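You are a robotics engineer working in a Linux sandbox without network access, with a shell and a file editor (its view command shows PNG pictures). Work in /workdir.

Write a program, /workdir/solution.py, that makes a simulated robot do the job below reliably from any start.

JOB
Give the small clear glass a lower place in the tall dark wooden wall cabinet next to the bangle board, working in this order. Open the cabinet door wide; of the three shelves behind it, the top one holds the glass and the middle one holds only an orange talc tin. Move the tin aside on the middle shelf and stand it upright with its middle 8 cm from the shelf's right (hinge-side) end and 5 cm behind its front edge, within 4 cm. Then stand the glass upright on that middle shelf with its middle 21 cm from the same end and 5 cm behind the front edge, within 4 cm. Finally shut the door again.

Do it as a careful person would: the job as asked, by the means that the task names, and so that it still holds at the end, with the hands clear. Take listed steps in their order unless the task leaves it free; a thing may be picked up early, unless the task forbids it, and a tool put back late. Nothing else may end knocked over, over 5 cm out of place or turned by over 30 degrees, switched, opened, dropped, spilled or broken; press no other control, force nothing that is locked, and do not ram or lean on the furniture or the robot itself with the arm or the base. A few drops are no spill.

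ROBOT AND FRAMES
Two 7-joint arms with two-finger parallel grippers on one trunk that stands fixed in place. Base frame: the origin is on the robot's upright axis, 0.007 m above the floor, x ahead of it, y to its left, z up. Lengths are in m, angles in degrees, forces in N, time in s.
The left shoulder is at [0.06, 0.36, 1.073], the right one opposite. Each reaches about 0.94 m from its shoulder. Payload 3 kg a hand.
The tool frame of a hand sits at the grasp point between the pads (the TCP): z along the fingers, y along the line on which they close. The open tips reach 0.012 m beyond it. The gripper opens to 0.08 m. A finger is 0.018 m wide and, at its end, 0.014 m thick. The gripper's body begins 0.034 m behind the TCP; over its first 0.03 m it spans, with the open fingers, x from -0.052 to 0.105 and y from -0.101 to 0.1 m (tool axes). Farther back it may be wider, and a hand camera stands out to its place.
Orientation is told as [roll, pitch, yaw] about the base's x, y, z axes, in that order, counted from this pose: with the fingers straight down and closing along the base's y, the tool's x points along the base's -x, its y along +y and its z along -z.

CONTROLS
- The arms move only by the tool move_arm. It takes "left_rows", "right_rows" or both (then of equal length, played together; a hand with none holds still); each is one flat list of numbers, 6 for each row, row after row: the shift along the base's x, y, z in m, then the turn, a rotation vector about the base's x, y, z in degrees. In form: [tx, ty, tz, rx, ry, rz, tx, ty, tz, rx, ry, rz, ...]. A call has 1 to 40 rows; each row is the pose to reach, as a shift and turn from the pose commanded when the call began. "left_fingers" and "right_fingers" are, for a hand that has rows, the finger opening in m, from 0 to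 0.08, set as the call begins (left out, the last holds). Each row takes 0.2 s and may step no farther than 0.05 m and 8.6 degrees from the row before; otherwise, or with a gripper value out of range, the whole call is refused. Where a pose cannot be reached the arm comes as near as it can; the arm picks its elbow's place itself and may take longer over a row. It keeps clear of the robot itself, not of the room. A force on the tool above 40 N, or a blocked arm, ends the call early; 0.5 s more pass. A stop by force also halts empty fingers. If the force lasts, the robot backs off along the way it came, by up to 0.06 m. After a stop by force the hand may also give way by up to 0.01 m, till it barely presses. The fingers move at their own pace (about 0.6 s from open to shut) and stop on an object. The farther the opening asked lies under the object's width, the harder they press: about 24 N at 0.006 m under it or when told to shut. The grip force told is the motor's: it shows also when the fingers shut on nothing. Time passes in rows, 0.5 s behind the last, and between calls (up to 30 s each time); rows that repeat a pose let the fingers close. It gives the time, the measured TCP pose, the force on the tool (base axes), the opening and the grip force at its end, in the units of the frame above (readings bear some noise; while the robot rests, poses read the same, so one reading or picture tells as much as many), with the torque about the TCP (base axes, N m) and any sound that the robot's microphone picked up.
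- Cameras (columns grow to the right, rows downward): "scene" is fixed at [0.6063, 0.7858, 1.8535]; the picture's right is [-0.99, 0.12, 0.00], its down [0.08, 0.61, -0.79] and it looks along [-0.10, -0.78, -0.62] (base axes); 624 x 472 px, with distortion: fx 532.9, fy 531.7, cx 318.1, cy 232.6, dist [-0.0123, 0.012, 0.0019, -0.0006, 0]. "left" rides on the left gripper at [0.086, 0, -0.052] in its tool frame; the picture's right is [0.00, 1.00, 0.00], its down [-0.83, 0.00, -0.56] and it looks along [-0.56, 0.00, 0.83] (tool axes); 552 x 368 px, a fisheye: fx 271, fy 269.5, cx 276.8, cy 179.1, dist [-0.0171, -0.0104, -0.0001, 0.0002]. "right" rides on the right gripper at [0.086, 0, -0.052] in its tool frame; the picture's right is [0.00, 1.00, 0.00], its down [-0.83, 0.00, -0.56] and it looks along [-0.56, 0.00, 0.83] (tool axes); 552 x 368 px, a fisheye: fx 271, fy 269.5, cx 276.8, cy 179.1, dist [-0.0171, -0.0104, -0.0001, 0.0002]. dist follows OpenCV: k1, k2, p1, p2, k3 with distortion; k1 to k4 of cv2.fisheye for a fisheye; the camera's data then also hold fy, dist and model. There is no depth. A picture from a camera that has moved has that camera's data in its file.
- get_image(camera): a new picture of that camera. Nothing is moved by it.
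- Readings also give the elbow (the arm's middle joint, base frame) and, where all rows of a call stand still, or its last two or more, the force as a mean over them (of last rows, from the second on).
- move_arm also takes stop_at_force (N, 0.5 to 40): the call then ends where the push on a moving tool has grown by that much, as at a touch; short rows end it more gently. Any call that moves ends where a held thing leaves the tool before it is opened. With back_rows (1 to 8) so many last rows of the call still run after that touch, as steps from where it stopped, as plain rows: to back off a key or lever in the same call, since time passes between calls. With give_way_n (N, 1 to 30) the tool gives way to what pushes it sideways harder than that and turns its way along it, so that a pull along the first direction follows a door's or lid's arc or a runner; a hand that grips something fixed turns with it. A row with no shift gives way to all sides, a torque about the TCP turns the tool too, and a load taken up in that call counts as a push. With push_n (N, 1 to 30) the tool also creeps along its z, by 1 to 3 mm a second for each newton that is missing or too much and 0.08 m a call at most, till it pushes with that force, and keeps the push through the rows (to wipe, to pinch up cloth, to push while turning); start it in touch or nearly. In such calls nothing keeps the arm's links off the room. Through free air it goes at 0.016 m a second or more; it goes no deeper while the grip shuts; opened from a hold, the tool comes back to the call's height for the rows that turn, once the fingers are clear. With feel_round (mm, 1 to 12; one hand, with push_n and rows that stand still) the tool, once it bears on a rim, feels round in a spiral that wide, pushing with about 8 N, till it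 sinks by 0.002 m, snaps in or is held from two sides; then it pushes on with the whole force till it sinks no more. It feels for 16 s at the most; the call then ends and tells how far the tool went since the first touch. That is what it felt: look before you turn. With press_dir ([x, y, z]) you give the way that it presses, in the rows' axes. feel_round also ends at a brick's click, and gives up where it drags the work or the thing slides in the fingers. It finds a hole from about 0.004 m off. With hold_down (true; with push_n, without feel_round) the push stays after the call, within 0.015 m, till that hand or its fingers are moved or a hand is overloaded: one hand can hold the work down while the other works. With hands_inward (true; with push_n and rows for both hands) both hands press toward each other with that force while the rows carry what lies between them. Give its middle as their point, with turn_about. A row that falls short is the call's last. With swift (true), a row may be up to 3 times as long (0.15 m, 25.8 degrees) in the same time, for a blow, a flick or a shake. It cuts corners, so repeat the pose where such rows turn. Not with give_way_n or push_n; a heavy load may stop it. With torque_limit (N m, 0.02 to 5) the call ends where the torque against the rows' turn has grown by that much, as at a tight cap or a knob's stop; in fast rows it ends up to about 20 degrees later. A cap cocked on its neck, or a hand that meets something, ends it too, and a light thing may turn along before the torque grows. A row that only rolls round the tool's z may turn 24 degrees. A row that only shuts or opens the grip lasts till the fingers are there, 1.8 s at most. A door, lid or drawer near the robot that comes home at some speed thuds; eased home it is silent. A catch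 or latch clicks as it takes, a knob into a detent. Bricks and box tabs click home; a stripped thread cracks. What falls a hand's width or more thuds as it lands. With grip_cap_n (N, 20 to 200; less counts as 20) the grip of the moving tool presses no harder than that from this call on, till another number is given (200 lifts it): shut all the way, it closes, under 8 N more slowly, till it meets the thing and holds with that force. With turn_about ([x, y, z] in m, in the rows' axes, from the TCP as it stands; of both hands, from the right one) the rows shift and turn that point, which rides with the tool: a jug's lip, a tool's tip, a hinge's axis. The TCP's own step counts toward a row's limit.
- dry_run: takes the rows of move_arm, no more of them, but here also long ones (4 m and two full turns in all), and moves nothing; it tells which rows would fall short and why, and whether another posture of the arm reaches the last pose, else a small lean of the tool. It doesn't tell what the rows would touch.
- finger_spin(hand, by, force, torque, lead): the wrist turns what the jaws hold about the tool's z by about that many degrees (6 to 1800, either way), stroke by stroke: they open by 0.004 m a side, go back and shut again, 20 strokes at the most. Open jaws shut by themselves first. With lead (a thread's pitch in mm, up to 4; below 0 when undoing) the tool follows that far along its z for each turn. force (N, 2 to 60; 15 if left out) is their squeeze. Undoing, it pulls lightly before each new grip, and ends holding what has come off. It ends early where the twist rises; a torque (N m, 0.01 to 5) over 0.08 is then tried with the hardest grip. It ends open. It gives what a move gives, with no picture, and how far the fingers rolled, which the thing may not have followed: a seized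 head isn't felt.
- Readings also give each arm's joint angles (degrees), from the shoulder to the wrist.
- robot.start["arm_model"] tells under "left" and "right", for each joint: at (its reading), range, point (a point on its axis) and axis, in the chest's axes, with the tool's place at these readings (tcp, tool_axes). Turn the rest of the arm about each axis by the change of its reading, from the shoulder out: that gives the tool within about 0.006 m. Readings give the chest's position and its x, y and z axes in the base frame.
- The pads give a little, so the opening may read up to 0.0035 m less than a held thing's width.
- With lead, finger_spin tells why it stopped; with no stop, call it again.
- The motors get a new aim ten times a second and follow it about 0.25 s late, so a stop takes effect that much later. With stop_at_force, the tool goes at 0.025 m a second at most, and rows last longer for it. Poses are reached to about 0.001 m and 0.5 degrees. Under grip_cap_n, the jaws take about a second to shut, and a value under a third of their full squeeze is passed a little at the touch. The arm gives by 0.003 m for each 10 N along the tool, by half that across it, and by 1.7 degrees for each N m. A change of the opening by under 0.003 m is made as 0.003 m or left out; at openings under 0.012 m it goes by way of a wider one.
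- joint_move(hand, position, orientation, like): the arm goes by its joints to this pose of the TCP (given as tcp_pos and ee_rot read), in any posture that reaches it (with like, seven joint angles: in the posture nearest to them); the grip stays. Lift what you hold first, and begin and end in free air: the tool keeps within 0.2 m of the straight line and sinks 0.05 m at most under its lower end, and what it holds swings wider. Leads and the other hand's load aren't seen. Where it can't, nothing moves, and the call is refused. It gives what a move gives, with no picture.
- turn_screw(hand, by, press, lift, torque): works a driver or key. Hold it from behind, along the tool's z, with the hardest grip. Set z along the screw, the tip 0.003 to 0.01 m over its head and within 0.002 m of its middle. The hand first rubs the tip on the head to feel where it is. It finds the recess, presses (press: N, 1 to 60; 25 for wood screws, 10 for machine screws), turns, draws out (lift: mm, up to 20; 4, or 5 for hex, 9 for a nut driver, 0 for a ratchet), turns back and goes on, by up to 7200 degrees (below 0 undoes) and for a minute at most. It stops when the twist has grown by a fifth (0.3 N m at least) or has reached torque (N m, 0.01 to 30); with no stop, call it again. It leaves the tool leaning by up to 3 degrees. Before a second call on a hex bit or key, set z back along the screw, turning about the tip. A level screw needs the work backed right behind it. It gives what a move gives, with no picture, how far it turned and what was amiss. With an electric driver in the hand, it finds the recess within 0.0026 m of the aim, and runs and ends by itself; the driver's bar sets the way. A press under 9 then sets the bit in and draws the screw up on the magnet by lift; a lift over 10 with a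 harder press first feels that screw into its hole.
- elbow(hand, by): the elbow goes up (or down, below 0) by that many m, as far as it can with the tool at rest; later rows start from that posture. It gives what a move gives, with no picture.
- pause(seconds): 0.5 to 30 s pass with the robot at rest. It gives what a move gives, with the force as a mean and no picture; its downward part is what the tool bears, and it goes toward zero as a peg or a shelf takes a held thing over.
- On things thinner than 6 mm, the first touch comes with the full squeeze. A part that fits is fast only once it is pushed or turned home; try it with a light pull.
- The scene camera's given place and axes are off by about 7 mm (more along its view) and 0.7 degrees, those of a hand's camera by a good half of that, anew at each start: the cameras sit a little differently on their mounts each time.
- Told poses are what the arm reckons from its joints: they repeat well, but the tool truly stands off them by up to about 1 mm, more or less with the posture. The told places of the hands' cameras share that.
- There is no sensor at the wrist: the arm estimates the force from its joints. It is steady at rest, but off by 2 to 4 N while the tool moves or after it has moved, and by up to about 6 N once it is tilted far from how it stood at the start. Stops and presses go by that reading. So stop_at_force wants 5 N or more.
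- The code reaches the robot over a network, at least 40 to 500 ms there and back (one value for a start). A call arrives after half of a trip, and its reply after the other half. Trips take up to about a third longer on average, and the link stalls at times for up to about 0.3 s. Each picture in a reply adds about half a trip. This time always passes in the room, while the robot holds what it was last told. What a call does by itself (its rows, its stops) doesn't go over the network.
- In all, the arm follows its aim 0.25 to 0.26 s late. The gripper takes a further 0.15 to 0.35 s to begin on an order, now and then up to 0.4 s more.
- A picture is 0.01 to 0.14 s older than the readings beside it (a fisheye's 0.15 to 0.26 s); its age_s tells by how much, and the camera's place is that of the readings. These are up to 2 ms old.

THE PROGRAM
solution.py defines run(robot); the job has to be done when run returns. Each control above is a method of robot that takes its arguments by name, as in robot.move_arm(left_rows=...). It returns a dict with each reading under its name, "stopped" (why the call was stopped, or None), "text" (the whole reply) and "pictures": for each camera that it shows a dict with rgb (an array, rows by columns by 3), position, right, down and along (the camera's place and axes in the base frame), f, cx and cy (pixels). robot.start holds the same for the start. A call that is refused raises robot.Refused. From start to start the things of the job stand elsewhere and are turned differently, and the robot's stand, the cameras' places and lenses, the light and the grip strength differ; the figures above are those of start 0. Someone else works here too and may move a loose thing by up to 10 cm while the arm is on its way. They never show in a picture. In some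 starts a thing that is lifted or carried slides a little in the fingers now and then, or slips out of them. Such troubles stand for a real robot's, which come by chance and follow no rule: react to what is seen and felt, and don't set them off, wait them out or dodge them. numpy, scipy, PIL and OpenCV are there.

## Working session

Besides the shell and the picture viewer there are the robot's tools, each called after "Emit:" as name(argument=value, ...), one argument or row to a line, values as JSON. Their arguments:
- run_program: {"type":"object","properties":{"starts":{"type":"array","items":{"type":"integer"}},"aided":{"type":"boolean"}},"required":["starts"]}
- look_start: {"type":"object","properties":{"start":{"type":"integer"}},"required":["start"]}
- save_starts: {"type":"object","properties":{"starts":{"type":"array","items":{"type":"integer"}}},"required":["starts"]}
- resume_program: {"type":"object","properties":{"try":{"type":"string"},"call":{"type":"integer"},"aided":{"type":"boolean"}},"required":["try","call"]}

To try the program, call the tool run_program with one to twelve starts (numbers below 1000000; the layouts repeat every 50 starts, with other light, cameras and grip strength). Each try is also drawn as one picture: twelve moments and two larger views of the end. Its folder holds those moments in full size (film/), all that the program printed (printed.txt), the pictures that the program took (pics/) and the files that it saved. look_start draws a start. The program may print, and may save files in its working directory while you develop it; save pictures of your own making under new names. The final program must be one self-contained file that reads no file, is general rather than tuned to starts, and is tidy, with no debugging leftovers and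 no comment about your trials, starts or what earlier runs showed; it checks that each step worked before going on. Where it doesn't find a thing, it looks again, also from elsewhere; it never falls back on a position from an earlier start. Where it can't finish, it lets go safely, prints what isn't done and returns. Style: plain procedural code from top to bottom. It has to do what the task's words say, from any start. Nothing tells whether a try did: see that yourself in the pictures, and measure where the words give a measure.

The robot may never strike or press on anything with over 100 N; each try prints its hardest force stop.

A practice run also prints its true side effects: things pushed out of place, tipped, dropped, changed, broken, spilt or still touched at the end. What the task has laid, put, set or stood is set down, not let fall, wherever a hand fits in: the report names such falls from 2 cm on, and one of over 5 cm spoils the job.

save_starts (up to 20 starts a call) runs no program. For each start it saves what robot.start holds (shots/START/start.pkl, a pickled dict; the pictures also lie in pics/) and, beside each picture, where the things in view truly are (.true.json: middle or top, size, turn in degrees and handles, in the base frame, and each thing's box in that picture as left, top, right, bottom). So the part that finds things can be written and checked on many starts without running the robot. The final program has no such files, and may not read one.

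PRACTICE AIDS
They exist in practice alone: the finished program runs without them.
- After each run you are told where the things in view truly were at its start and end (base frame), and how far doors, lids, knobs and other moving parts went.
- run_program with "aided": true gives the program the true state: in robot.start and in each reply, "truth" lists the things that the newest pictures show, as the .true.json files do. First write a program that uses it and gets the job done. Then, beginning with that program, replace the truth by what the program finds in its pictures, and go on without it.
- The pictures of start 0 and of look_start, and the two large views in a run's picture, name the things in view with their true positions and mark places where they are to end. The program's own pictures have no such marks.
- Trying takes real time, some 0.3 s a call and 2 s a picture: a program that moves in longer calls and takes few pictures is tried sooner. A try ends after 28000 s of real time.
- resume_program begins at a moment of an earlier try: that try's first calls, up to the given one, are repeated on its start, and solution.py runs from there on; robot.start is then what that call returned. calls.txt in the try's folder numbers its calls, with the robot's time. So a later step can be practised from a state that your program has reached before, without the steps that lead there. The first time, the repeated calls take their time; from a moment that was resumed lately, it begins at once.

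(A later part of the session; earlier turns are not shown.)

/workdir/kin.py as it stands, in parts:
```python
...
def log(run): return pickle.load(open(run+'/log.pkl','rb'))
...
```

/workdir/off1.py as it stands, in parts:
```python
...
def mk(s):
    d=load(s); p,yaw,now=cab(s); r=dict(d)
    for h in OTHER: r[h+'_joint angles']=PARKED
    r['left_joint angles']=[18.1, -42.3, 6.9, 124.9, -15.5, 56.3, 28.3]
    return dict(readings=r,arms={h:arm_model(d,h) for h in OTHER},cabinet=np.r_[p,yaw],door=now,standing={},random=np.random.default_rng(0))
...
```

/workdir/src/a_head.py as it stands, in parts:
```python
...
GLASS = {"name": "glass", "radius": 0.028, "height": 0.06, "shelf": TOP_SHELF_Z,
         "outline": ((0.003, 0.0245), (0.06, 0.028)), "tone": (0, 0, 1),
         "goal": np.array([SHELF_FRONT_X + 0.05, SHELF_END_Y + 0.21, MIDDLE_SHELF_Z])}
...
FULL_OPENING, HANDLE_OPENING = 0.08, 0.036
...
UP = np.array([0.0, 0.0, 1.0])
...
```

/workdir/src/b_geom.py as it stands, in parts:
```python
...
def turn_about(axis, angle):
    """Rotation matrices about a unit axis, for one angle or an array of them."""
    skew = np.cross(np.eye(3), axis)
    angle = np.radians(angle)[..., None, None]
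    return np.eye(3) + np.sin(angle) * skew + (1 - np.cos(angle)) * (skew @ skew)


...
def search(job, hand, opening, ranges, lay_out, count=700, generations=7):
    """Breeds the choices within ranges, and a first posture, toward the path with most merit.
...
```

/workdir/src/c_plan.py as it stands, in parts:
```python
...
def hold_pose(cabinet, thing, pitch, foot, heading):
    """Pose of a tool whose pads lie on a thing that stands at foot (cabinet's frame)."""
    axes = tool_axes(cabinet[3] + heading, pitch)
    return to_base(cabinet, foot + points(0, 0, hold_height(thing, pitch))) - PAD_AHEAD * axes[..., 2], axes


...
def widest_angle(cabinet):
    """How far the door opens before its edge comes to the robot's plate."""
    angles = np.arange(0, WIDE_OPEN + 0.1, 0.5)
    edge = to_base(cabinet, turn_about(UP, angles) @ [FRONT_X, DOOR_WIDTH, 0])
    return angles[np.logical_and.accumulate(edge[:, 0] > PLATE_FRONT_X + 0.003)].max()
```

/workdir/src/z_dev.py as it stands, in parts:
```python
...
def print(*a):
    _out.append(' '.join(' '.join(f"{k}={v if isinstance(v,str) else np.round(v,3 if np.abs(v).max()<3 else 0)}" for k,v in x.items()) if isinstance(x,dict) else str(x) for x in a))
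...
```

```bash
cd /workdir && cat src/d_see.py; cat lib.py kin.py off1.py v1.py
```

```text
# ---------------------------------------------------------------- seeing

# What the cabinet and its surroundings look like: a rough colour and a flat box, in its frame.
DARK_WOOD, PALE_WOOD, WALL, CARD = (62, 50, 42), (150, 115, 65), (175, 150, 130), (170, 170, 165)
LANDMARKS = [
    (DARK_WOOD, (0, 0, 0.01, 0.4, 0.6, 1.6)),               # door
    ((65, 28, 36), (0.215, 0.215, -0.64, -0.1, 1.04, 1.6)),  # bangle board
    (WALL, (0.22, 0.22, -0.4, -0.1, 0.87, 1.02)),
    (WALL, (0.22, 0.22, -0.78, -0.67, 1.04, 1.6)),
    (PALE_WOOD, (-0.17, -0.1, -0.66, -0.06, 0.85, 0.85)),   # counter's top
    (PALE_WOOD, (-0.1, 0.2, -0.38, -0.32, 0.85, 0.85)),
    (DARK_WOOD, (-0.16, -0.16, -0.64, -0.07, 0.3, 0.8)),    # counter's front
    (CARD, (-0.01, -0.01, 0.5, 0.62, 0.85, 1.03)),          # panel with cards
    (CARD, (-0.01, -0.01, 0.5, 0.8, 1.15, 1.33)),
    (DARK_WOOD, (0, 0, 0.47, 0.82, 1.05, 1.13)),
    (DARK_WOOD, (0, 0, 0.47, 0.7, 0.6, 0.82))]
# The pale front edges of the cabinet's boards: the two ends of the middle line, and the way across.
STRIP_WIDTH = 0.018
STRIPS = {"hinge side": ((0.004, -0.0115, 1.0), (0.004, -0.0115, 1.6), (0, 1, 0)),
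          "far side": ((0.003, 0.45, 1.0), (0.003, 0.45, 1.6), (0, 1, 0)),
          "top shelf": ((0.028, 0.03, 1.3095), (0.028, 0.41, 1.3095), (0, 0, 1)),
          "middle shelf": ((0.028, 0.03, 0.9395), (0.028, 0.41, 0.9395), (0, 0, 1))}


def camera_axes(picture):
    return np.column_stack([picture["right"], picture["down"], picture["along"]])


def sample(picture, image, places):
    """Values of a hand camera's image at places in the base frame, and which of them are in view."""
    x, y, z = np.moveaxis((places - picture["position"]) @ camera_axes(picture), -1, 0)
    aside = np.hypot(x, y) + 1e-9
    angle = np.arctan2(aside, z)
    bent = angle * np.polyval([*picture["dist"][::-1], 1], angle ** 2)
    across, down = bent * x / aside, bent * y / aside
    column, row = picture["cx"] + picture["f"] * across, picture["cy"] + picture["fy"] * down
    behind_hand = (down > 0.56) | ((down > 0.22) & (np.abs(across) > picture["opening"] * 4.5 - 0.04))
    seen = (angle < 0.98) & (row > 1) & ~behind_hand
    maps = [part.reshape(len(part), -1).astype(np.float32) for part in (column, row)]
    values = cv2.remap(image, *maps, cv2.INTER_LINEAR, borderMode=cv2.BORDER_REPLICATE)
    return values.reshape(seen.shape + image.shape[2:]), seen


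def log_colours(picture, blur):
    return np.log(cv2.GaussianBlur(picture["rgb"].astype(np.float32), (0, 0), blur) + 8)


def masked_mean(values, mask, axis):
    return (values * mask).sum(axis=axis) / np.maximum(mask.sum(axis=axis), 1)


def rough_cabinet(pictures, random):
    """The cabinet's pose under which the landmarks fit the pictures best, and that fit (1 at most)."""
    spots, colours = [], []
    for colour, box in LANDMARKS:
        low, high = np.reshape(box, (3, 2)).T
        count = int(120 * np.sqrt(np.prod(np.sort(high - low)[1:])))
        spots.append(random.uniform(low, high, (count, 3)))
        colours += [colour] * count
    tones = np.array([[1 / 3, 1 / 3, 1 / 3], [1.5, -1.5, 0], [0, 1.5, -1.5]], np.float32).T
    spots, expected = np.vstack(spots), np.log(np.array(colours) + 8) @ tones
    images = [log_colours(picture, 3) @ tones for picture in pictures]
    poses = random.uniform([0.3, -0.6, 0, -55], [1.0, 0.6, 0, 55], (12000, 4))
    for spread in (1, 0.7, 0.4, 0.2, 0.1, 0):
        places = spots @ turn_about(UP, poses[:, 3]).transpose(0, 2, 1) + poses[:, None, :3]
        score, total = 0, 0
        for picture, image in zip(pictures, images):
            values, seen = sample(picture, image, places)
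            error = values - expected
            error -= np.clip(masked_mean(error, seen[..., None], 1), -0.5, 0.5)[:, None]
            score = score + ((np.exp(-(error ** 2).sum(axis=2) / 0.18) - 0.25) * seen).sum(axis=1)
            total = total + seen.sum(axis=1)
        order = np.argsort(-score)[:50]
        best, fit = poses[order[0]], score[order[0]] / max(total[order[0]], 150) + 0.25
        poses = np.repeat(poses[order], 30, axis=0) + spread * random.normal(0, [0.03, 0.03, 0, 4], (1500, 4))
    return best, fit


def remounted(picture, mount):
    """The picture with its camera shifted and turned by the error of its mount."""
    axes = camera_axes(picture)
    right, down, along = (axes @ Rotation.from_rotvec(mount[3:], degrees=True).as_matrix()).T
    return dict(picture, position=picture["position"] + axes @ mount[:3], right=right, down=down, along=along)


def strip_sights(picture, cabinet, strip, reach):
    """Rays, in the camera's axes, to the middle of a pale strip, sought within reach of its place."""
    start, end, across = np.array(strip)
    offsets = np.arange(-reach - STRIP_WIDTH, reach + STRIP_WIDTH, 0.0005)
    middles = np.linspace(start, end, 12 * 8).reshape(12, 8, 1, 3)
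    paleness = picture["rgb"].astype(np.float32) @ np.float32([0.6, 0.6, -0.8])
    values, seen = sample(picture, paleness, to_base(cabinet, middles + offsets[:, None] * across))
    profiles = cv2.GaussianBlur(values.mean(axis=1), (25, 1), 4)
    slopes, half = np.gradient(profiles, axis=1), round(STRIP_WIDTH / 0.001)
    rise, fall = slopes[:, :-2 * half], -slopes[:, 2 * half:]
    strength = np.sqrt(np.maximum(rise, 0) * np.maximum(fall, 0))
    found = seen.all(axis=(1, 2)) & (strength.max(axis=1) > 0.5)
    places = middles.mean(axis=(1, 2)) + offsets[half + strength.argmax(axis=1), None] * across
    rays = (to_base(cabinet, places[found]) - picture["position"]) @ camera_axes(picture)
    return rays / np.linalg.norm(rays, axis=1, keepdims=True)


def fit_cabinet(job):
    """Fits the cabinet's pose and the left camera's mount to the pale strips in all views so far.

    Gives the name of a strip for each view in which it lies where the fit has it.
    """
    def misses(guess):
        for picture, name, rays in sights:
            picture = remounted(picture, guess[4:])
            normal = np.cross(*(to_base(guess[:4], np.array(STRIPS[name][:2])) - picture["position"]))
            yield picture["f"] * rays @ camera_axes(picture).T @ normal / np.linalg.norm(normal)

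    def errors(guess):
        return np.concatenate([*misses(guess), (guess - expected) / spreads])

    expected = np.r_[job["cabinet"] * [1, 1, 0, 1], np.zeros(6)]
    spreads = np.array([0.05, 0.05, 0.01, 4, 0.003, 0.003, 0.004, 0.3, 0.3, 0.3])
    for reach, loss in ((0.05, "soft_l1"), (0.02, "soft_l1"), (0.004, "cauchy")):
        sights = [(picture, name, strip_sights(remounted(picture, job["mount"]), job["cabinet"], STRIPS[name], reach))
                  for picture, names in job["views"] for name in names]
        guess = least_squares(errors, np.r_[job["cabinet"], job["mount"]], x_scale=spreads, loss=loss).x
        job["cabinet"], job["mount"] = guess[:4], guess[4:]
    job["sights"] = sights; job["misses"] = list(misses(guess))  # DEV
    return [name for (_, name, _), miss in zip(sights, misses(guess)) if (np.abs(miss) < 1.5).sum() >= 3]


def find_door(job, pictures, angles):
    """The angle at which the door's wood grain agrees between two pictures, or None."""
    grains, turns = [], turn_about(UP, angles)
    for picture in pictures:
        picture = remounted(picture, job["mount"])
        eye = to_cabinet(job["cabinet"], picture["position"]) @ turns
        face = points(np.where(eye[:, 0] < 0, *DOOR_BOX[:2])[:, None, None], np.arange(0.15, 0.42, 0.001),
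                      np.arange(1.2, 1.6, 0.004)[:, None])
        places = to_base(job["cabinet"], face @ turns.transpose(0, 2, 1)[:, None])
        image = log_colours(picture, 0.5).mean(axis=2)
        grain = []
        for values, seen in (sample(picture, image, sheet) for sheet in places):
            fine, coarse = (cv2.GaussianBlur(values, (0, 0), blur, sigmaY=1.5) for blur in (1.5, 6))
            grain.append((np.clip(fine - coarse, -0.05, 0.05) * seen).ravel())
        grains.append(grain / np.sqrt(np.square(grain).sum(axis=1, keepdims=True) + 0.1))
    agreement = (grains[0] * grains[1]).sum(axis=1)
    best = angles[agreement.argmax()]
    rival = agreement[np.abs(angles - best) > 3].max()
    print("!door", best, round(agreement.max(), 2), round(rival, 2), dev_true(job, "door"))  # DEV
    return best if agreement.max() > max(1.6 * rival, 0.15) else None


def outline(thing, feet, eye, grow):
    """Points round the outline that a thing, grown by that much, shows to the eye from each foot."""
    (low, low_radius), (high, high_radius) = thing["outline"]
    x, y, z = np.moveaxis(eye - feet, -1, 0)[..., None]
    radius_at_eye = low_radius + (high_radius - low_radius) * (z - low) / (high - low)
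    side = np.arccos(np.clip(radius_at_eye / np.hypot(x, y), 0, 1))
    run, ones = np.linspace(-1, 1, 10), np.ones(10)
    top = np.where(z > high, np.pi + (np.pi - side) * run, side * run)
    angle = np.arctan2(y, x) + np.concatenate([side * ones, -side * ones, side * run, top], axis=-1)
    share = np.r_[0.5 + 0.45 * run, 0.5 + 0.45 * run, 0 * ones, ones]
    radius = low_radius + share * (high_radius - low_radius) + grow
    height = low - grow + share * (high - low + 2 * grow)
    return feet[:, None] + points(radius * np.cos(angle), radius * np.sin(angle), height)


def find_thing(job, picture, thing, shelf):
    """The foot of a thing that stands upright on the shelf, not behind one that is known, or None."""
    picture = remounted(picture, job["mount"])
    eye, tone = to_cabinet(job["cabinet"], picture["position"]), np.float32(thing["tone"])

    def contrast(image, feet, grow):
        inner, _ = sample(picture, image, to_base(job["cabinet"], outline(thing, feet, eye, -grow)))
        outer, seen = sample(picture, image, to_base(job["cabinet"], outline(thing, feet, eye, grow)))
        return (inner - outer) * seen, np.maximum(seen.mean(axis=1), 0.7)

    feet = points(np.arange(0.03, 0.21, 0.003)[:, None], np.arange(0.02, 0.42, 0.003), shelf).reshape(-1, 3)
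    for name, shape in job["standing"].items():
        if name != thing["name"]:
            sights = np.linspace(eye, feet + np.mean(thing["outline"], axis=0)[0] * UP, 30)
            feet = feet[cylinder_gap(sights, *shape).min(axis=0) > 0]
    steps, share = contrast(log_colours(picture, 0.7) @ tone, feet, 0.004)
    fits = np.clip(steps / 0.4, -1, 1).mean(axis=1) / share
    rival = fits[np.linalg.norm(feet - feet[fits.argmax()], axis=1) > 0.05].max()  # DEV
    if fits.max() < 0.88:
        print("!unseen", thing["name"], feet[fits.argmax()], round(fits.max(), 2), dev_true(job, thing["name"], feet[fits.argmax()]))  # DEV
        return None
    nearby = np.linspace(-0.02, 0.02, 81)
    feet = feet[fits.argmax()] + points(nearby[:, None], nearby, 0).reshape(-1, 3)
    steps, share = contrast(cv2.GaussianBlur(picture["rgb"] @ tone, (0, 0), 1), feet, 0.0015)
    print("!" * int(fits.max() < 0.95 or rival > 0.88 and "can" not in thing["name"]) + "see", thing["name"], feet[steps.mean(axis=1).argmax()], round(fits.max(), 2), round(rival, 2), dev_true(job, thing["name"], feet[steps.mean(axis=1).argmax()]))  # DEV
    return feet[steps.mean(axis=1).argmax()]


import sys,time,glob,re,kin
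exec(''.join(l for f in sorted(glob.glob('/workdir/src/[a-f]_*.py')) for l in open(f) if '# DEV' not in l))
np.set_printoptions(suppress=True,linewidth=200,precision=3)
def getpics(run):
    L=kin.log(run); rd=dict(L[0][2]); out=[]
    for n,k,r in L:
        if n=='get_image': out.append(dict(r['pictures'][k['camera']],opening=rd[k['camera']+'_grip_width'],truth=r.get('truth'),hand=k['camera'],readings=dict(rd)))
        else: rd.update(r)
    return out
def true(run):
    p,yaw,now=kin.cab(int(run.split('start')[1])%50); return np.r_[p,yaw],now
def jobof(run):
    l=[l for l in open(run+'/dev.txt') if l.startswith('!survey')][-1]; a=re.findall(r'\[([^\]]*)\]',l)
    return dict(cabinet=true(run)[0]+np.array(a[1].split(),float)/[1e3,1e3,1e3,1],mount=np.array(a[2].split(),float)/np.repeat([1e3,1],3))
NAMES={"tin": "talc tin", "glass": "blending glass", "can": "body spray can"}
def feet(job,c,th): return [to_cabinet(job['cabinet'],np.array(t['centre']))-UP*th['height']/2 for t in c['truth'] if t['name']==NAMES[th['name'].split()[-1]] and .93<t['centre'][2]<1.6]
import numpy as np, pickle
from scipy.spatial.transform import Rotation as Rot
np.set_printoptions(suppress=True,linewidth=200,precision=3)
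def load(s): return pickle.load(open(f'/workdir/shots/{s}/start.pkl','rb'))
def rodr(a,t):
    K=np.array([[0,-a[2],a[1]],[a[2],0,-a[0]],[-a[1],a[0],0]]); return np.eye(3)+np.sin(t)*K+(1-np.cos(t))*K@K
def fk(m,q):
    R=np.eye(3); t=np.array([0,0,1.073]); P=[];A=[]
    for i in range(7):
        p=np.array(m['point'][i]); a=np.array(m['axis'][i]); a=a/np.linalg.norm(a)
        P.append(R@p+t); A.append(R@a)
        Ri=rodr(a,np.radians(q[i]-m['at'][i]))
        t=t+R@(p-Ri@p); R=R@Ri
    return R@np.array(m['tcp'])+t, R@np.array(m['tool_axes']).T, np.array(P), np.array(A)
def ik(m,p,R,q,n=60):
    q=np.array(q,float); lo,hi=np.array(m['range']).T
    for _ in range(n):
        pc,Rc,P,A=fk(m,q)
        e=np.r_[p-pc,0.3*Rot.from_matrix(R@Rc.T).as_rotvec()]
        if np.linalg.norm(e)<3e-4: return q,True
        J=np.vstack([np.cross(A,pc-P).T,0.3*A.T])
        dq=J.T@np.linalg.solve(J@J.T+1e-4*np.eye(6),e)
        dq*=min(1,0.4/np.abs(dq).max())
        q=np.clip(q+np.degrees(dq),lo,hi)
    return q,False
def tool(yaw,pitch,up=True):
    y,p=np.radians([yaw,pitch]); z=np.array([np.cos(y)*np.cos(p),np.sin(y)*np.cos(p),-np.sin(p)])
    Y=np.array([-np.sin(y),np.cos(y),0])*(-1 if up else 1)
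    return np.c_[np.cross(Y,z),Y,z]
if __name__=='__main__':
    d=load(0); e=load(12)
    for h in ['left','right']:
        m=d['arm_model'][h]; q=e[h+'_joint angles']; print(q); print(fk(m,q)[:2],e[h+'_tcp_pos'])
        print(fk(m,[0,0,0,0,0,180,0]))
import json
def Rz(a): return rodr(np.array([0,0,1.]),np.radians(a))
def cab(s):
    D=[x for c in ['left','right','scene'] for x in json.load(open(f'/workdir/shots/{s}/pics/000_{c}.true.json'))['things'] if x['name']=='dark cabinet door'][0]
    p=np.array(D['pivot']); h=np.array(D['handles'][0])
    return p,np.degrees(np.arctan2(-(h-p)[0],(h-p)[1]))-D['now']-4.6,D['now']
def margin(m,q):
    lo,hi=np.array(m['range']).T; return np.minimum(q-lo,hi-q).min()
import cv2
def project(c,P):
    d=np.asarray(P)-c['position']; x=d@c['right']; y=d@c['down']; z=d@c['along']; k=c['dist']
    if c['model']=='fisheye':
        r=np.hypot(x,y)+1e-9; t=np.arctan2(r,z); t2=t*t; td=t*(1+t2*(k[0]+t2*(k[1]+t2*(k[2]+t2*k[3]))))
        u,v=td*x/r,td*y/r; ok=t<1.0
    else:
        ok=z>0.05; z=np.maximum(z,0.05); x=x/z;y=y/z; r2=x*x+y*y; g=1+r2*(k[0]+r2*(k[1]+r2*k[4])); ok&=r2<1.5
        u=x*g+2*k[2]*x*y+k[3]*(r2+2*x*x); v=y*g+k[2]*(r2+2*y*y)+2*k[3]*x*y
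    u=c['f']*u+c['cx']; v=c['fy']*v+c['cy']; H,W=c['rgb'].shape[:2]
    return u,v,ok&(u>0)&(u<W-1)&(v>0)&(v<H-1)
def sample(c,P):
    u,v,ok=project(c,P); return cv2.remap(c['rgb'],u.astype('f4'),v.astype('f4'),cv2.INTER_CUBIC),ok
def save(n,im): cv2.imwrite(f'/workdir/pics/{n}.png',np.ascontiguousarray(np.clip(im,0,255).astype('u1')[...,::-1]) if im.ndim==3 else np.clip(im,0,255).astype('u1'))
def ticks(im,A,B,step=0.1):
    im=np.ascontiguousarray(np.clip(np.nan_to_num(im),0,255).astype('u1'))
    for t in np.arange(-3,3,step):
        if A.min()<t<A.max():
            i=int(np.abs(A-t).argmin()); cv2.line(im,(i,0),(i,12),(0,255,0)); im[::12,i]=(0,255,0); cv2.putText(im,'%.2f'%t,(i+2,22),0,.35,(0,255,0))
        if B.min()<t<B.max():
            i=int(np.abs(B-t).argmin()); cv2.line(im,(0,i),(12,i),(0,255,0)); im[i,::12]=(0,255,0); cv2.putText(im,'%.2f'%t,(12,i-2),0,.35,(0,255,0))
    return im
def log(run): return pickle.load(open(run+'/log.pkl','rb'))
def pics(L): return [c for n,k,r in L if n=='get_image' for c in r['pictures'].values()]
def montage(ims,n=3):
    ims=list(ims); ims+= [0*ims[0]]*(-len(ims)%n)
    return np.vstack([np.hstack(ims[i:i+n]) for i in range(0,len(ims),n)])
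import sys,time
from kin import load,cab
exec(''.join(open('src/'+f).read() for f in ['a_head.py','b_geom.py','c_plan.py']).replace('print("swing", plans[-1])','print("  swing",fmt(plans[-1]))'))
np.set_printoptions(suppress=True,linewidth=200,precision=3)
def fmt(p): return ' '.join(f"{k}={v if isinstance(v,str) else np.round(v,2 if np.abs(v).max()<3 else 0)}" for k,v in p.items() if k!='merit')
def mk(s):
    d=load(s); p,yaw,now=cab(s); r=dict(d)
    for h in OTHER: r[h+'_joint angles']=PARKED
    r['left_joint angles']=[18.1, -42.3, 6.9, 124.9, -15.5, 56.3, 28.3]
    return dict(readings=r,arms={h:arm_model(d,h) for h in OTHER},cabinet=np.r_[p,yaw],door=now,standing={},random=np.random.default_rng(0))
if __name__=='__main__':
  for s in map(int,sys.argv[1:]):
    job=mk(s); t=time.time(); tg=widest_angle(job['cabinet']); print('START',s,job['cabinet'],tg)
    for k in range(3):
        g=plan_swing(job,tg); job['door']=g['to']
        if abs(job['door']-tg)<.1: break
    job['door']=tg
    print('  tin',fmt(plan_carry(job,TIN,np.array([.09,.22,.95]))))
    job['standing']['c1']=(np.array([.056,.246,1.32]),.024,.17);job['standing']['c2']=(np.array([.056,.32,1.32]),.024,.17)
    job['standing']['tin']=(TIN['goal'],.0215,.125)
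    print('  glass',fmt(plan_carry(job,GLASS,np.array([.073,.138,1.32]))),round(time.time()-t))
import kin,sys,numpy as np
run=sys.argv[1]; idx=[int(a) for a in sys.argv[2].split(',')]
C=kin.pics(kin.log(run)); print(len(C))
import cv2
ims=[]
for i in idx:
    if i>=len(C): continue
    im=np.ascontiguousarray(C[i]['rgb']).copy(); cv2.putText(im,str(i),(5,20),0,.7,(0,255,0),2); ims.append(im)
kin.save(sys.argv[3] if len(sys.argv)>3 else 'm',kin.montage(ims,3))
```

```bash
cd /workdir && ls runs | tail -30; ls runs/019_start7 runs/019_start7/pics | head -80; grep -n -E '^!|picture|^Not|^Done' runs/019_start7/dev.txt | cut -c1-260 | head -90
```

```text
003_start6
004_start6
005_start6
006_start6
007_start6
008_start6
009_start0
010_start1
010_start2
010_start3
010_start4
011_start0
012_start4
013_start4
014_start4
015_start4
016_start35
017_start1
017_start2
017_start5
017_start6
018_start1
019_start10
019_start11
019_start12
019_start16
019_start35
019_start7
019_start8
019_start9
runs/019_start7:
calls.txt
dev.txt
film
film.png
log.pkl
pics
printed.txt
solution.py

runs/019_start7/pics:
000_left.json
000_left.png
000_right.json
000_right.png
000_scene.json
000_scene.png
002_left.json
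002_left.png
004_right.json
004_right.png
021_left.json
021_left.png
040_left.json
040_left.png
045_left.json
045_left.png
054_left.json
054_left.png
059_left.json
059_left.png
066_left.json
066_left.png
073_left.json
073_left.png
081_left.json
081_left.png
128_left.json
128_left.png
135_left.json
135_left.png
141_left.json
141_left.png
146_left.json
146_left.png
154_left.json
154_left.png
158_left.json
158_left.png
161_left.json
161_left.png
164_left.json
164_left.png
169_left.json
169_left.png
172_left.json
172_left.png
177_left.json
177_left.png
180_left.json
180_left.png
186_left.json
186_left.png
191_left.json
191_left.png
197_left.json
197_left.png
200_left.json
200_left.png
203_left.json
203_left.png
208_left.json
208_left.png
212_left.json
212_left.png
216_left.json
216_left.png
221_left.json
221_left.png
225_left.json
1:   2 picture 0 [('c tin', [0.764, 0.109, 1.011], 0), ('glass', [0.753, 0.03, 1.349], 0)]
2:   4 picture 1 [('c tin', [0.764, 0.109, 1.011], 0), ('glass', [0.753, 0.03, 1.349], 0)]
3:!rough [ 3.  -6.6  1.  -0.2] 0.85
12:!REFUSED joint_move it found no way there; nothing moved [ 42.  -8.  24.  91. -70. 109. -61.]
16:   17 picture 2 [('c tin', [0.764, 0.109, 1.011], 0), ('glass', [0.753, 0.03, 1.349], 0)]
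30:   32 picture 3 [('c tin', [0.764, 0.109, 1.011], 0), ('glass', [0.753, 0.03, 1.349], 0)]
34:   37 picture 4 [('c tin', [0.764, 0.109, 1.011], 0), ('glass', [0.753, 0.03, 1.349], 0)]
40:   44 picture 5 [('c tin', [0.764, 0.109, 1.011], 0), ('glass', [0.753, 0.03, 1.349], 0)]
43:   48 picture 6 [('c tin', [0.764, 0.109, 1.011], 0), ('glass', [0.753, 0.03, 1.349], 0)]
48:   54 picture 7 [('c tin', [0.764, 0.109, 1.011], 0), ('glass', [0.753, 0.03, 1.349], 0)]
49:!survey [6, 4, 0, 0] [-0.7 -0.   1.  -0. ] [ -1.593   -0.9698 -10.0056   0.4578  -0.0784   0.0641]
54:   60 picture 8 [('c tin', [0.764, 0.109, 1.011], 0), ('glass', [0.753, 0.03, 1.349], 0), ('c tin', [0.765, -0.037, 1.774], 0)]
60:   67 picture 9 [('c tin', [0.764, 0.109, 1.011], 0), ('glass', [0.753, 0.03, 1.349], 0)]
61:!door 9.399999999999999 0.89 0.1 true 9.6
63:!swing from=9.0 to=95.0 flip=0.646 pitch=44.0 skew0=6.0 skew1=8.0 skew2=10.0 hand=right posture=[ 64.  29. -12.  81. -36.  39.  63.] slack=1.535 merit=20.0
92:!swung 95.00495829602671 true 95.2
95:!landed right [ 38. -66. -41. 126.  -9.  80. -33.] [ 20.  -53.8 -35.9 125.9   7.8  79.8 -48.8]
102:   104 picture 10 [('c tin', [0.764, 0.109, 1.011], 0), ('glass', [0.753, 0.03, 1.349], 0)]
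107:   110 picture 11 [('c tin', [0.764, 0.109, 1.011], 0), ('glass', [0.753, 0.03, 1.349], 0)]
111:   115 picture 12 [('c tin', [0.764, 0.109, 1.011], 0), ('glass', [0.753, 0.03, 1.349], 0)]
112:!survey [6, 7, 3, 2] [-0.4  0.   0.9  0. ] [ -1.4304  -1.2497 -10.0238   0.4106  -0.0966   0.0754]
116:   120 picture 13 [('c tin', [0.764, 0.109, 1.011], 0), ('glass', [0.753, 0.03, 1.349], 0)]
118:!carry tin [0.07 0.22 0.95] pitch=22.0 take=-12.0 slant=-2.843 put=-43.0 out=-42.0 down=-14.0 out x=-0.06 out y=-0.004 down y=0.18 hand=left posture=[ -57.   27.   79.  126. -145.   30.  -54.] slack=2.057 merit=12.0
121:!landed left [ -17.    2.   47.  132. -131.   36.  -41.] [  -4.8    1.3   34.5  132.2 -131.5   35.9  -40.3]
126:   127 picture 14 [('c tin', [0.764, 0.109, 1.011], 0), ('glass', [0.753, 0.03, 1.349], 0)]
129:   130 picture 15 [('c tin', [0.764, 0.109, 1.011], 0), ('glass', [0.753, 0.03, 1.349], 0)]
132:   133 picture 16 [('c tin', [0.764, 0.109, 1.011], 0), ('glass', [0.753, 0.03, 1.349], 0)]
135:   136 picture 17 [('c tin', [0.764, 0.109, 1.011], 0), ('glass', [0.753, 0.03, 1.349], 0)]
138:   140 picture 18 [('c tin', [0.764, 0.11, 1.023], 0), ('glass', [0.753, 0.03, 1.349], 0)]
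140:   143 picture 19 [('c tin', [0.774, -0.02, 1.024], 0), ('glass', [0.753, 0.03, 1.349], 0)]
143:   147 picture 20 [('c tin', [0.775, -0.02, 1.011], 0), ('glass', [0.753, 0.03, 1.349], 0)]
145:   150 picture 21 [('c tin', [0.775, -0.02, 1.011], 0), ('glass', [0.753, 0.03, 1.349], 0)]
150:   156 picture 22 [('c tin', [0.775, -0.02, 1.011], 0), ('glass', [0.753, 0.03, 1.349], 0)]
154:   160 picture 23 [('c tin', [0.775, -0.02, 1.011], 0), ('glass', [0.753, 0.03, 1.349], 0), ('c tin', [0.771, 0.091, 1.774], 0), ('c tin', [0.771, 0.026, 1.774], 0), ('c tin', [0.765, -0.037, 1.774], 0)]
158:!carry glass [0.0605 0.1395 1.32  ] pitch=18.0 take=-0.391 slant=-6.0 put=-8.0 out=-28.0 down=2.113 out x=-0.05 out y=0.007 down y=0.266 hand=left posture=[ -54.   38.  112.  106. -105.   63. -100.] slack=1.108 merit=11.0
163:   165 picture 24 [('c tin', [0.775, -0.02, 1.011], 0), ('glass', [0.753, 0.03, 1.349], 0), ('c tin', [0.771, 0.026, 1.774], 0), ('c tin', [0.771, 0.091, 1.774], 0), ('c tin', [0.765, -0.037, 1.774], 0)]
166:   168 picture 25 [('c tin', [0.775, -0.02, 1.011], 0), ('glass', [0.762, -0.055, 1.349], 0), ('c tin', [0.771, 0.026, 1.774], 0), ('c tin', [0.771, 0.091, 1.774], 0), ('c tin', [0.765, -0.037, 1.774], 0)]
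169:   171 picture 26 [('c tin', [0.775, -0.02, 1.011], 0), ('glass', [0.762, -0.055, 1.349], 0), ('c tin', [0.771, 0.026, 1.774], 0), ('c tin', [0.771, 0.091, 1.774], 0), ('c tin', [0.765, -0.037, 1.774], 0)]
172:   175 picture 27 [('c tin', [0.775, -0.02, 1.011], 0), ('glass', [0.762, -0.055, 1.349], 0)]
176:   179 picture 28 [('c tin', [0.775, -0.02, 1.011], 0), ('glass', [0.762, -0.055, 1.349], 0), ('c tin', [0.771, 0.091, 1.774], 0), ('c tin', [0.771, 0.026, 1.774], 0), ('c tin', [0.765, -0.037, 1.774], 0)]
180:!carry glass [0.0715 0.055  1.32  ] pitch=8.0 take=-43.0 slant=0.046 put=-32.0 out=-18.0 down=-26.0 out x=-0.068 out y=0.025 down y=0.27 hand=left posture=[ -47.   43.   90.   97.  -92.    4. -130.] slack=-0.865 merit=-12.0
183:   183 picture 29 [('c tin', [0.775, -0.02, 1.011], 0), ('glass', [0.762, -0.055, 1.349], 0)]
187:   187 picture 30 [('c tin', [0.775, -0.02, 1.011], 0), ('glass', [0.762, -0.055, 1.349], 0), ('c tin', [0.771, 0.091, 1.774], 0), ('c tin', [0.771, 0.026, 1.774], 0), ('c tin', [0.765, -0.037, 1.774], 0)]
191:!carry glass [0.0715 0.055  1.32  ] pitch=8.0 take=-42.0 slant=0.206 put=-30.0 out=-45.0 down=-5.0 out x=-0.038 out y=-0.003 down y=0.171 hand=left posture=[ -47.   43.   90.   97.  -96.    6. -127.] slack=-0.865 merit=-12.0
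194:   191 picture 31 [('c tin', [0.775, -0.02, 1.011], 0), ('glass', [0.762, -0.055, 1.349], 0)]
198:   195 picture 32 [('c tin', [0.775, -0.02, 1.011], 0), ('glass', [0.762, -0.055, 1.349], 0), ('c tin', [0.771, 0.091, 1.774], 0), ('c tin', [0.771, 0.026, 1.774], 0), ('c tin', [0.765, -0.037, 1.774], 0)]
202:!carry glass [0.071  0.0555 1.32  ] pitch=8.0 take=-42.0 slant=0.219 put=-24.0 out=-11.0 down=-14.0 out x=-0.048 out y=0.011 down y=0.189 hand=left posture=[ -48.   45.   92.   97.  -96.    7. -129.] slack=-0.865 merit=-12.0
205:   199 picture 33 [('c tin', [0.775, -0.02, 1.011], 0), ('glass', [0.762, -0.055, 1.349], 0)]
209:   203 picture 34 [('c tin', [0.775, -0.02, 1.011], 0), ('glass', [0.762, -0.055, 1.349], 0), ('c tin', [0.771, 0.091, 1.774], 0), ('c tin', [0.771, 0.026, 1.774], 0), ('c tin', [0.765, -0.037, 1.774], 0)]
213:!carry glass [0.0715 0.055  1.32  ] pitch=8.0 take=-41.0 slant=0.246 put=-26.0 out=4.0 down=-16.0 out x=-0.053 out y=-0.01 down y=0.181 hand=left posture=[ -48.   41.   90.   96.  -96.    6. -125.] slack=-0.865 merit=-12.0
216:   207 picture 35 [('c tin', [0.775, -0.02, 1.011], 0), ('glass', [0.762, -0.055, 1.349], 0)]
220:   211 picture 36 [('c tin', [0.775, -0.02, 1.011], 0), ('glass', [0.762, -0.055, 1.349], 0), ('c tin', [0.771, 0.091, 1.774], 0), ('c tin', [0.771, 0.026, 1.774], 0), ('c tin', [0.765, -0.037, 1.774], 0)]
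224:!carry glass [0.071 0.055 1.32 ] pitch=9.0 take=-42.0 slant=0.252 put=-48.0 out=-10.0 down=-0.379 out x=-0.08 out y=0.017 down y=0.225 hand=left posture=[ -48.   44.   91.   97.  -93.    6. -131.] slack=-0.865 merit=-12.0
227:   215 picture 37 [('c tin', [0.775, -0.02, 1.011], 0), ('glass', [0.762, -0.055, 1.349], 0)]
231:   219 picture 38 [('c tin', [0.775, -0.02, 1.011], 0), ('glass', [0.762, -0.055, 1.349], 0), ('c tin', [0.771, 0.091, 1.774], 0), ('c tin', [0.771, 0.026, 1.774], 0), ('c tin', [0.765, -0.037, 1.774], 0)]
235:!carry glass [0.071 0.055 1.32 ] pitch=8.0 take=-41.0 slant=0.03 put=-12.0 out=14.0 down=-6.0 out x=-0.06 out y=0.024 down y=0.242 hand=left posture=[ -48.   44.   92.   97. -100.    8. -124.] slack=-0.865 merit=-12.0
238:   223 picture 39 [('c tin', [0.775, -0.02, 1.011], 0), ('glass', [0.762, -0.055, 1.349], 0)]
242:   227 picture 40 [('c tin', [0.775, -0.02, 1.011], 0), ('glass', [0.762, -0.055, 1.349], 0), ('c tin', [0.771, 0.091, 1.774], 0), ('c tin', [0.771, 0.026, 1.774], 0), ('c tin', [0.765, -0.037, 1.774], 0)]
246:!carry glass [0.0705 0.0555 1.32  ] pitch=8.0 take=-41.0 slant=0.471 put=-21.0 out=-18.0 down=1.322 out x=-0.08 out y=0.016 down y=0.21 hand=left posture=[ -48.   43.   91.   97.  -99.    7. -124.] slack=-0.865 merit=-12.0
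249:   231 picture 41 [('c tin', [0.775, -0.02, 1.011], 0), ('glass', [0.762, -0.055, 1.349], 0)]
253:   235 picture 42 [('c tin', [0.775, -0.02, 1.011], 0), ('glass', [0.762, -0.055, 1.349], 0), ('c tin', [0.771, 0.091, 1.774], 0), ('c tin', [0.771, 0.026, 1.774], 0), ('c tin', [0.765, -0.037, 1.774], 0)]
257:!carry glass [0.071 0.055 1.32 ] pitch=8.0 take=-41.0 slant=-0.462 put=-23.0 out=-21.0 down=-48.0 out x=-0.039 out y=0.038 down y=0.206 hand=left posture=[ -48.   44.   91.   97.  -97.    7. -127.] slack=-0.865 merit=-12.0
258:Not done: place the glass, shut the door (the glass can't be brought to its place).
```

```bash
cd /workdir && python v1.py runs/019_start7 23,24,25,26,28,17 m7; python v1.py runs/019_start11 23,24,25,26,27,28 m11; grep -n -E '^!|picture 2[3-9]' runs/019_start11/dev.txt | cut -c1-230 | head -24; python - <<'E'
import kin
L=kin.log('runs/019_start7')
for t in L[179][2]['truth']: print(t)
E
```

```text
43
43
5:!rough [ -8.2 -15.9  -6.   -0.4] 0.82
11:!REFUSED joint_move it found no way there; nothing moved [ 41.  -9.  22.  91. -70. 112. -63.]
47:!survey [6, 6, 0, 0] [-0.5 -0.6 -6.   0. ] [-0.9303  3.2541 -1.1914 -0.2871  0.068   0.1375]
60:!door -2.220446049250313e-16 0.94 0.13 true 0.0
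62:!swing from=0.0 to=95.0 flip=0.35 pitch=23.0 skew0=15.0 skew1=-40.0 skew2=-42.0 hand=right posture=[ 67.  44. -22.  68. -59.  23. -96.] slack=1.938 merit=20.0
90:!swung 94.92558554845907 true 94.3
109:!survey [6, 9, 3, 2] [-0.1 -0.6  0.7  0. ] [-0.8589  2.6682 -1.472  -0.3681  0.0532  0.1692]
115:!carry tin [0.068 0.22  0.95 ] pitch=22.0 take=-7.0 slant=-1.508 put=-42.0 out=-38.0 down=-34.0 out x=-0.072 out y=0.018 down y=0.261 hand=left posture=[ 112.  -42.  -90.  133. -138.   47.  -69.] slack=1.931 merit=12.0
152:   160 picture 23 [('c tin', [0.794, 0.053, 1.018], 0), ('glass', [0.764, 0.099, 1.356], 0), ('c tin', [0.778, 0.162, 1.781], 0), ('c tin', [0.785, 0.097, 1.781], 0), ('c tin', [0.785, 0.034, 1.781], 0), ('c tin', [0.836, 0.16
156:!carry glass [0.058  0.1395 1.32  ] pitch=15.0 take=-0.612 slant=-0.479 put=-3.0 out=-16.0 down=-0.309 out x=-0.06 out y=0.008 down y=0.246 hand=left posture=[ 66.  -9. -34. 107. -83.  37. -94.] slack=1.088 merit=12.0
161:   165 picture 24 [('c tin', [0.794, 0.053, 1.018], 0), ('glass', [0.764, 0.099, 1.356], 0), ('c tin', [0.785, 0.097, 1.781], 0), ('c tin', [0.785, 0.034, 1.781], 0), ('c tin', [0.778, 0.162, 1.781], 0)]
164:   168 picture 25 [('c tin', [0.794, 0.053, 1.018], 0), ('glass', [0.813, 0.029, 1.356], 0), ('c tin', [0.785, 0.097, 1.781], 0), ('c tin', [0.778, 0.162, 1.781], 0), ('c tin', [0.785, 0.034, 1.781], 0)]
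167:   171 picture 26 [('c tin', [0.794, 0.053, 1.018], 0), ('glass', [0.813, 0.029, 1.356], 0), ('c tin', [0.785, 0.097, 1.781], 0), ('c tin', [0.785, 0.034, 1.781], 0), ('c tin', [0.778, 0.162, 1.781], 0)]
170:   175 picture 27 [('c tin', [0.794, 0.053, 1.018], 0)]
174:   179 picture 28 [('c tin', [0.794, 0.053, 1.018], 0), ('glass', [0.813, 0.029, 1.356], 0), ('c tin', [0.778, 0.162, 1.781], 0), ('c tin', [0.785, 0.097, 1.781], 0), ('c tin', [0.785, 0.034, 1.781], 0), ('c tin', [0.836, 0.16
178:!carry glass [0.101  0.0655 1.32  ] pitch=9.0 take=-32.0 slant=0.253 put=-44.0 out=-41.0 down=-55.0 out x=-0.072 out y=0.037 down y=0.201 hand=left posture=[ 127.  -43.  -85.   96. -108.   20. -113.] slack=-0.892 merit=-12.0
181:   183 picture 29 [('c tin', [0.794, 0.053, 1.018], 0)]
189:!carry glass [0.1005 0.0655 1.32  ] pitch=8.0 take=-31.0 slant=0.393 put=-8.0 out=10.0 down=-49.0 out x=-0.04 out y=0.001 down y=0.205 hand=left posture=[ 127.  -44.  -84.   97. -112.   21. -109.] slack=-0.892 merit=-12.0
200:!carry glass [0.1015 0.0655 1.32  ] pitch=8.0 take=-31.0 slant=-0.265 put=-8.0 out=-11.0 down=-1.867 out x=-0.068 out y=0.02 down y=0.18 hand=left posture=[ 127.  -45.  -83.   97. -113.   23. -110.] slack=-0.892 merit=-12.0
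211:!carry glass [0.1005 0.066  1.32  ] pitch=8.0 take=-31.0 slant=-0.297 put=-43.0 out=-43.0 down=-36.0 out x=-0.046 out y=0.016 down y=0.203 hand=left posture=[ 127.  -44.  -83.   97. -113.   22. -110.] slack=-0.892 merit=-12.0
222:!carry glass [0.1005 0.066  1.32  ] pitch=8.0 take=-30.0 slant=0.6 put=-44.0 out=-7.0 down=-33.0 out x=-0.052 out y=0.011 down y=0.239 hand=left posture=[ 127.  -44.  -83.   97. -113.   23. -108.] slack=-0.892 merit=-12.0
233:!carry glass [0.1005 0.066  1.32  ] pitch=8.0 take=-30.0 slant=0.243 put=10.0 out=1.813 down=-44.0 out x=-0.062 out y=0.002 down y=0.27 hand=left posture=[ 126.  -41.  -85.   97. -112.   20. -107.] slack=-0.892 merit=-12.0
244:!carry glass [0.1005 0.066  1.32  ] pitch=8.0 take=-33.0 slant=-0.309 put=5.0 out=-4.0 down=-31.0 out x=-0.059 out y=-0.01 down y=0.224 hand=left posture=[ 127.  -44.  -85.   96. -110.   18. -112.] slack=-0.892 merit=-12.0
255:!carry glass [0.101 0.066 1.32 ] pitch=8.0 take=-31.0 slant=0.5 put=10.0 out=-1.263 down=-33.0 out x=-0.08 out y=-0.01 down y=0.221 hand=left posture=[ 126.  -38.  -87.   96. -110.   17. -106.] slack=-0.892 merit=-12.0
{'name': 'dark cabinet door', 'centre': [0.471, -0.112, 1.111], 'handles': [[0.306, -0.169, 1.069]], 'moves': 'turns', 'axis': [0.0, 0.0, 1.0], 'pivot': [0.691, -0.109, -0.001], 'now': 95.2, 'shut_open': [0.0, 110.0]}
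{'name': 'talc tin', 'centre': [0.775, -0.02, 1.011], 'size': [0.043, 0.043, 0.125], 'yaw': -121.0, 'tilt': 0, 'foot_top_z': [0.949, 1.074]}
{'name': 'dark cabinet middle shelf', 'top': [0.822, 0.109, 0.949], 'size': [0.42, 0.19], 'yaw': -91.0}
{'name': 'blending glass', 'centre': [0.762, -0.055, 1.349], 'size': [0.056, 0.055, 0.06], 'yaw': -91.0, 'tilt': 0, 'foot_top_z': [1.319, 1.379]}
{'name': 'body spray can', 'centre': [0.755, 0.137, 1.404], 'size': [0.048, 0.048, 0.17], 'yaw': -88.0, 'tilt': 0, 'foot_top_z': [1.319, 1.489]}
{'name': 'body spray can', 'centre': [0.754, 0.211, 1.404], 'size': [0.048, 0.048, 0.17], 'yaw': -92.0, 'tilt': 0, 'foot_top_z': [1.319, 1.489]}
{'name': 'face wash tube', 'centre': [0.748, 0.284, 1.394], 'size': [0.052, 0.036, 0.15], 'yaw': -94.0, 'tilt': 0, 'foot_top_z': [1.319, 1.469]}
{'name': 'soap box', 'centre': [0.762, 0.17, 1.716], 'size': [0.085, 0.03, 0.055], 'yaw': -89.0, 'tilt': 0, 'foot_top_z': [1.689, 1.744]}
{'name': 'talc tin', 'centre': [0.771, 0.091, 1.774], 'size': [0.048, 0.048, 0.17], 'yaw': -91.0, 'tilt': 0, 'foot_top_z': [1.689, 1.859]}
{'name': 'talc tin', 'centre': [0.771, 0.026, 1.774], 'size': [0.048, 0.048, 0.17], 'yaw': -90.0, 'tilt': 0, 'foot_top_z': [1.689, 1.859]}
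{'name': 'talc tin', 'centre': [0.765, -0.037, 1.774], 'size': [0.048, 0.048, 0.17], 'yaw': -90.0, 'tilt': 0, 'foot_top_z': [1.689, 1.859]}
{'name': 'earring card', 'centre': [0.689, 0.45, 1.511], 'size': [0.14, 0.006, 0.2], 'yaw': -91.0, 'tilt': 0, 'foot_top_z': [1.411, 1.612]}
{'name': 'bangle', 'centre': [0.855, -0.262, 1.444], 'size': [0.068, 0.072, 0.014], 'yaw': -91.0, 'tilt': 90, 'foot_top_z': [1.408, 1.48]}
```

View /workdir/pics/m7.png

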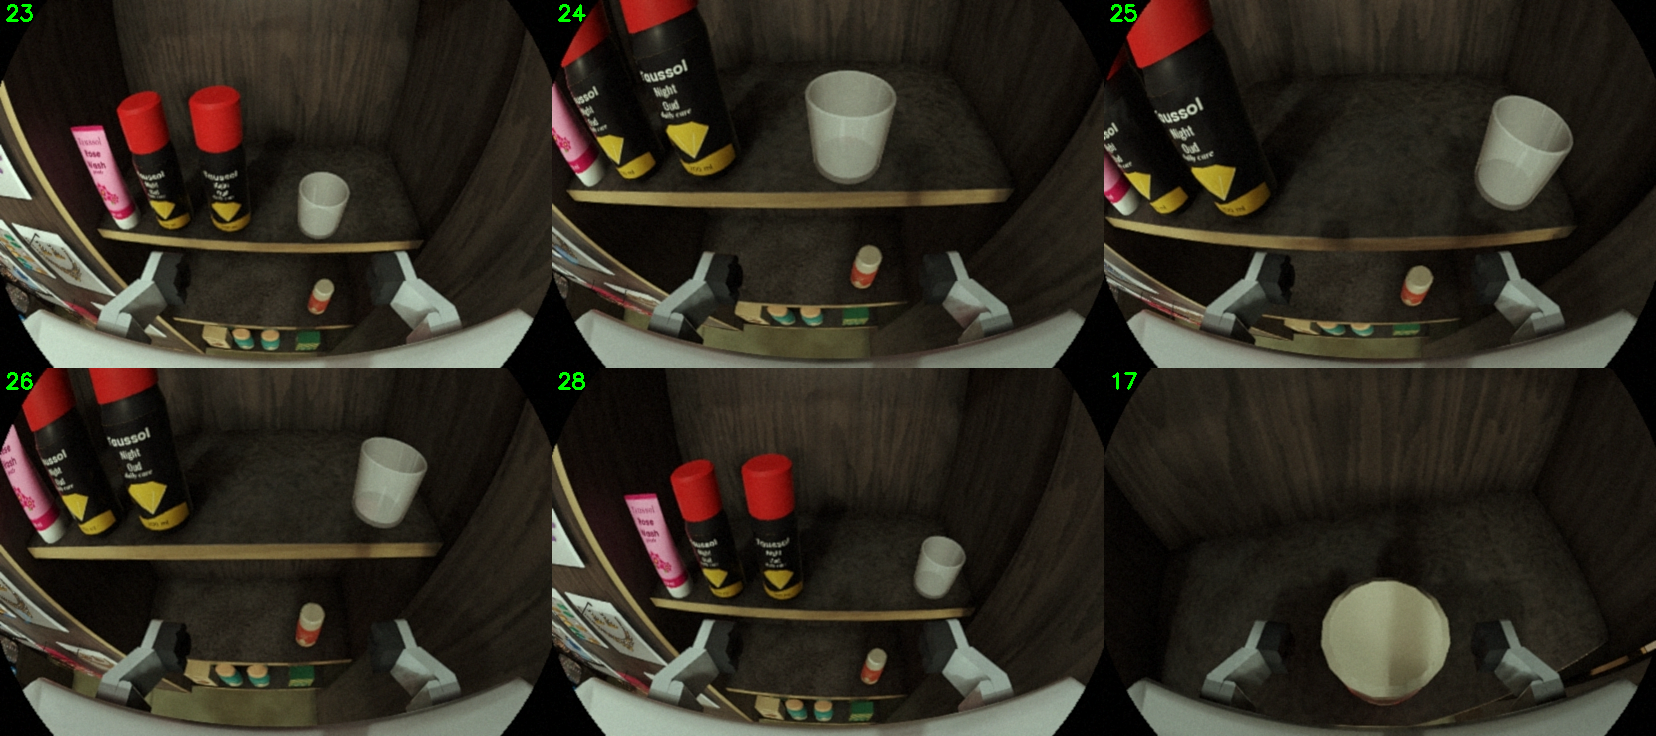

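```bash
cd /workdir && export OMP_NUM_THREADS=1 OPENBLAS_NUM_THREADS=1 && cat > map1.py <<'E'
import sys
from off1 import *
s=int(sys.argv[1]); off=float(sys.argv[2])
job=mk(s); job['door']=widest_angle(job['cabinet']); print(s,job['cabinet'])
job['standing']['c1']=(np.array([.064,.246,1.32]),.024,.17);job['standing']['c2']=(np.array([.064,.32,1.32]),.024,.17)
ys=np.arange(.04,.23,.02)
print('      '+''.join('%13.2f'%y for y in ys))
for x in np.arange(.06,.17,.02):
    row=[]
    for y in ys:
        if np.hypot(x-.064,y-.14)>.105 or np.hypot(x-.064,y-.246)<.06: row.append(' '*13); continue
        foot=np.array([x,y,1.32])
        def lay(w):
            f=foot+w['side'][...,None]*turn_about(UP,w['take'])[...,1]
            return hold_pose(job['cabinet'],GLASS,w['pitch'],f,w['take']),0*w['take']
        b=search(job,'left',FULL_OPENING,{'pitch':(5,80),'take':(-100,50),'side':(-off,off)},lay,400,6)
        row.append('%5.1f%4d%3d '%(b['slack'],b['take'],b['pitch']))
    print('%.2f  '%x+''.join(row),flush=True)
E
time (python map1.py 7 0.009 > /tmp/a & python map1.py 11 0.009 > /tmp/b; wait); cat /tmp/a /tmp/b
```

```text
7 [ 0.691 -0.109 -0.001 -0.875]
               0.04         0.06         0.08         0.10         0.12         0.14         0.16         0.18         0.20         0.22
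0.06    0.7 -61 17   1.1 -60 18   1.4 -54 43   1.1 -32  6   1.3  -6  5   1.6  -1  5   1.8   0  5   0.7  31 37                           
0.08    0.3 -63 16   0.8 -52 17   1.2 -50 33   0.4 -17 37   0.5   0 12   0.7   7 15   0.8  10 17  -1.0 -59  9                           
0.10                 0.5 -55 16   1.2 -39 39   0.6 -14 16   0.3  -9 38  -1.0 -51  7   0.4  27 34  -1.0-100 80                           
0.12                 1.0 -40 19   1.4 -37 24   0.4 -14 40   0.4  -6 29  -1.0 -93 63  -1.0-100 72  -1.0-100 77  -1.0 -98 78  -1.0-100 75 
0.14                              1.3 -29 20   1.0 -27 34   0.3   6 30   0.4  13 23  -1.0-100 80  -1.0-100 80  -1.0 -98 73              
0.16                                           1.3 -22 25   0.7   6 17   0.2  17 18  -1.0-100 80  -1.0-100 77                           
11 [ 0.72  -0.045  0.006  5.297]
               0.04         0.06         0.08         0.10         0.12         0.14         0.16         0.18         0.20         0.22
0.06    0.7 -61 17   1.2 -57 19   1.4 -52 42   1.2 -32  9   1.3  -6  5   1.6  -1  5   1.8   0  5   0.8  29 49                           
0.08    0.3 -64 18   0.8 -56 17   1.1 -49 33   0.7 -47 51   0.5   0 12   0.7   7 16   0.8  10 15  -1.0 -68 11                           
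0.10                 0.5 -51 16   1.2 -37 41   0.6 -15 21   0.3  -7 47  -1.0 -58  8   0.4  26 33  -1.0 -56  8                           
0.12                 1.2 -38 20   1.4 -37 25   0.9 -34 44   0.4  -6 30  -1.0 -56  7  -1.0-100 72  -1.0 -50  7  -1.0 -39  5  -1.0-100 80 
0.14                              1.3 -29 23   1.2 -26 37   0.4   8 33   0.4  13 23  -1.0-100 64  -1.0 -50  7  -1.0-100 73              
0.16                                           1.3 -22 27   0.7   6 16   0.6  10 22  -1.0-100 58  -1.0-100 73                           
real	0m16.563s
user	0m31.877s
sys	0m0.527s
```

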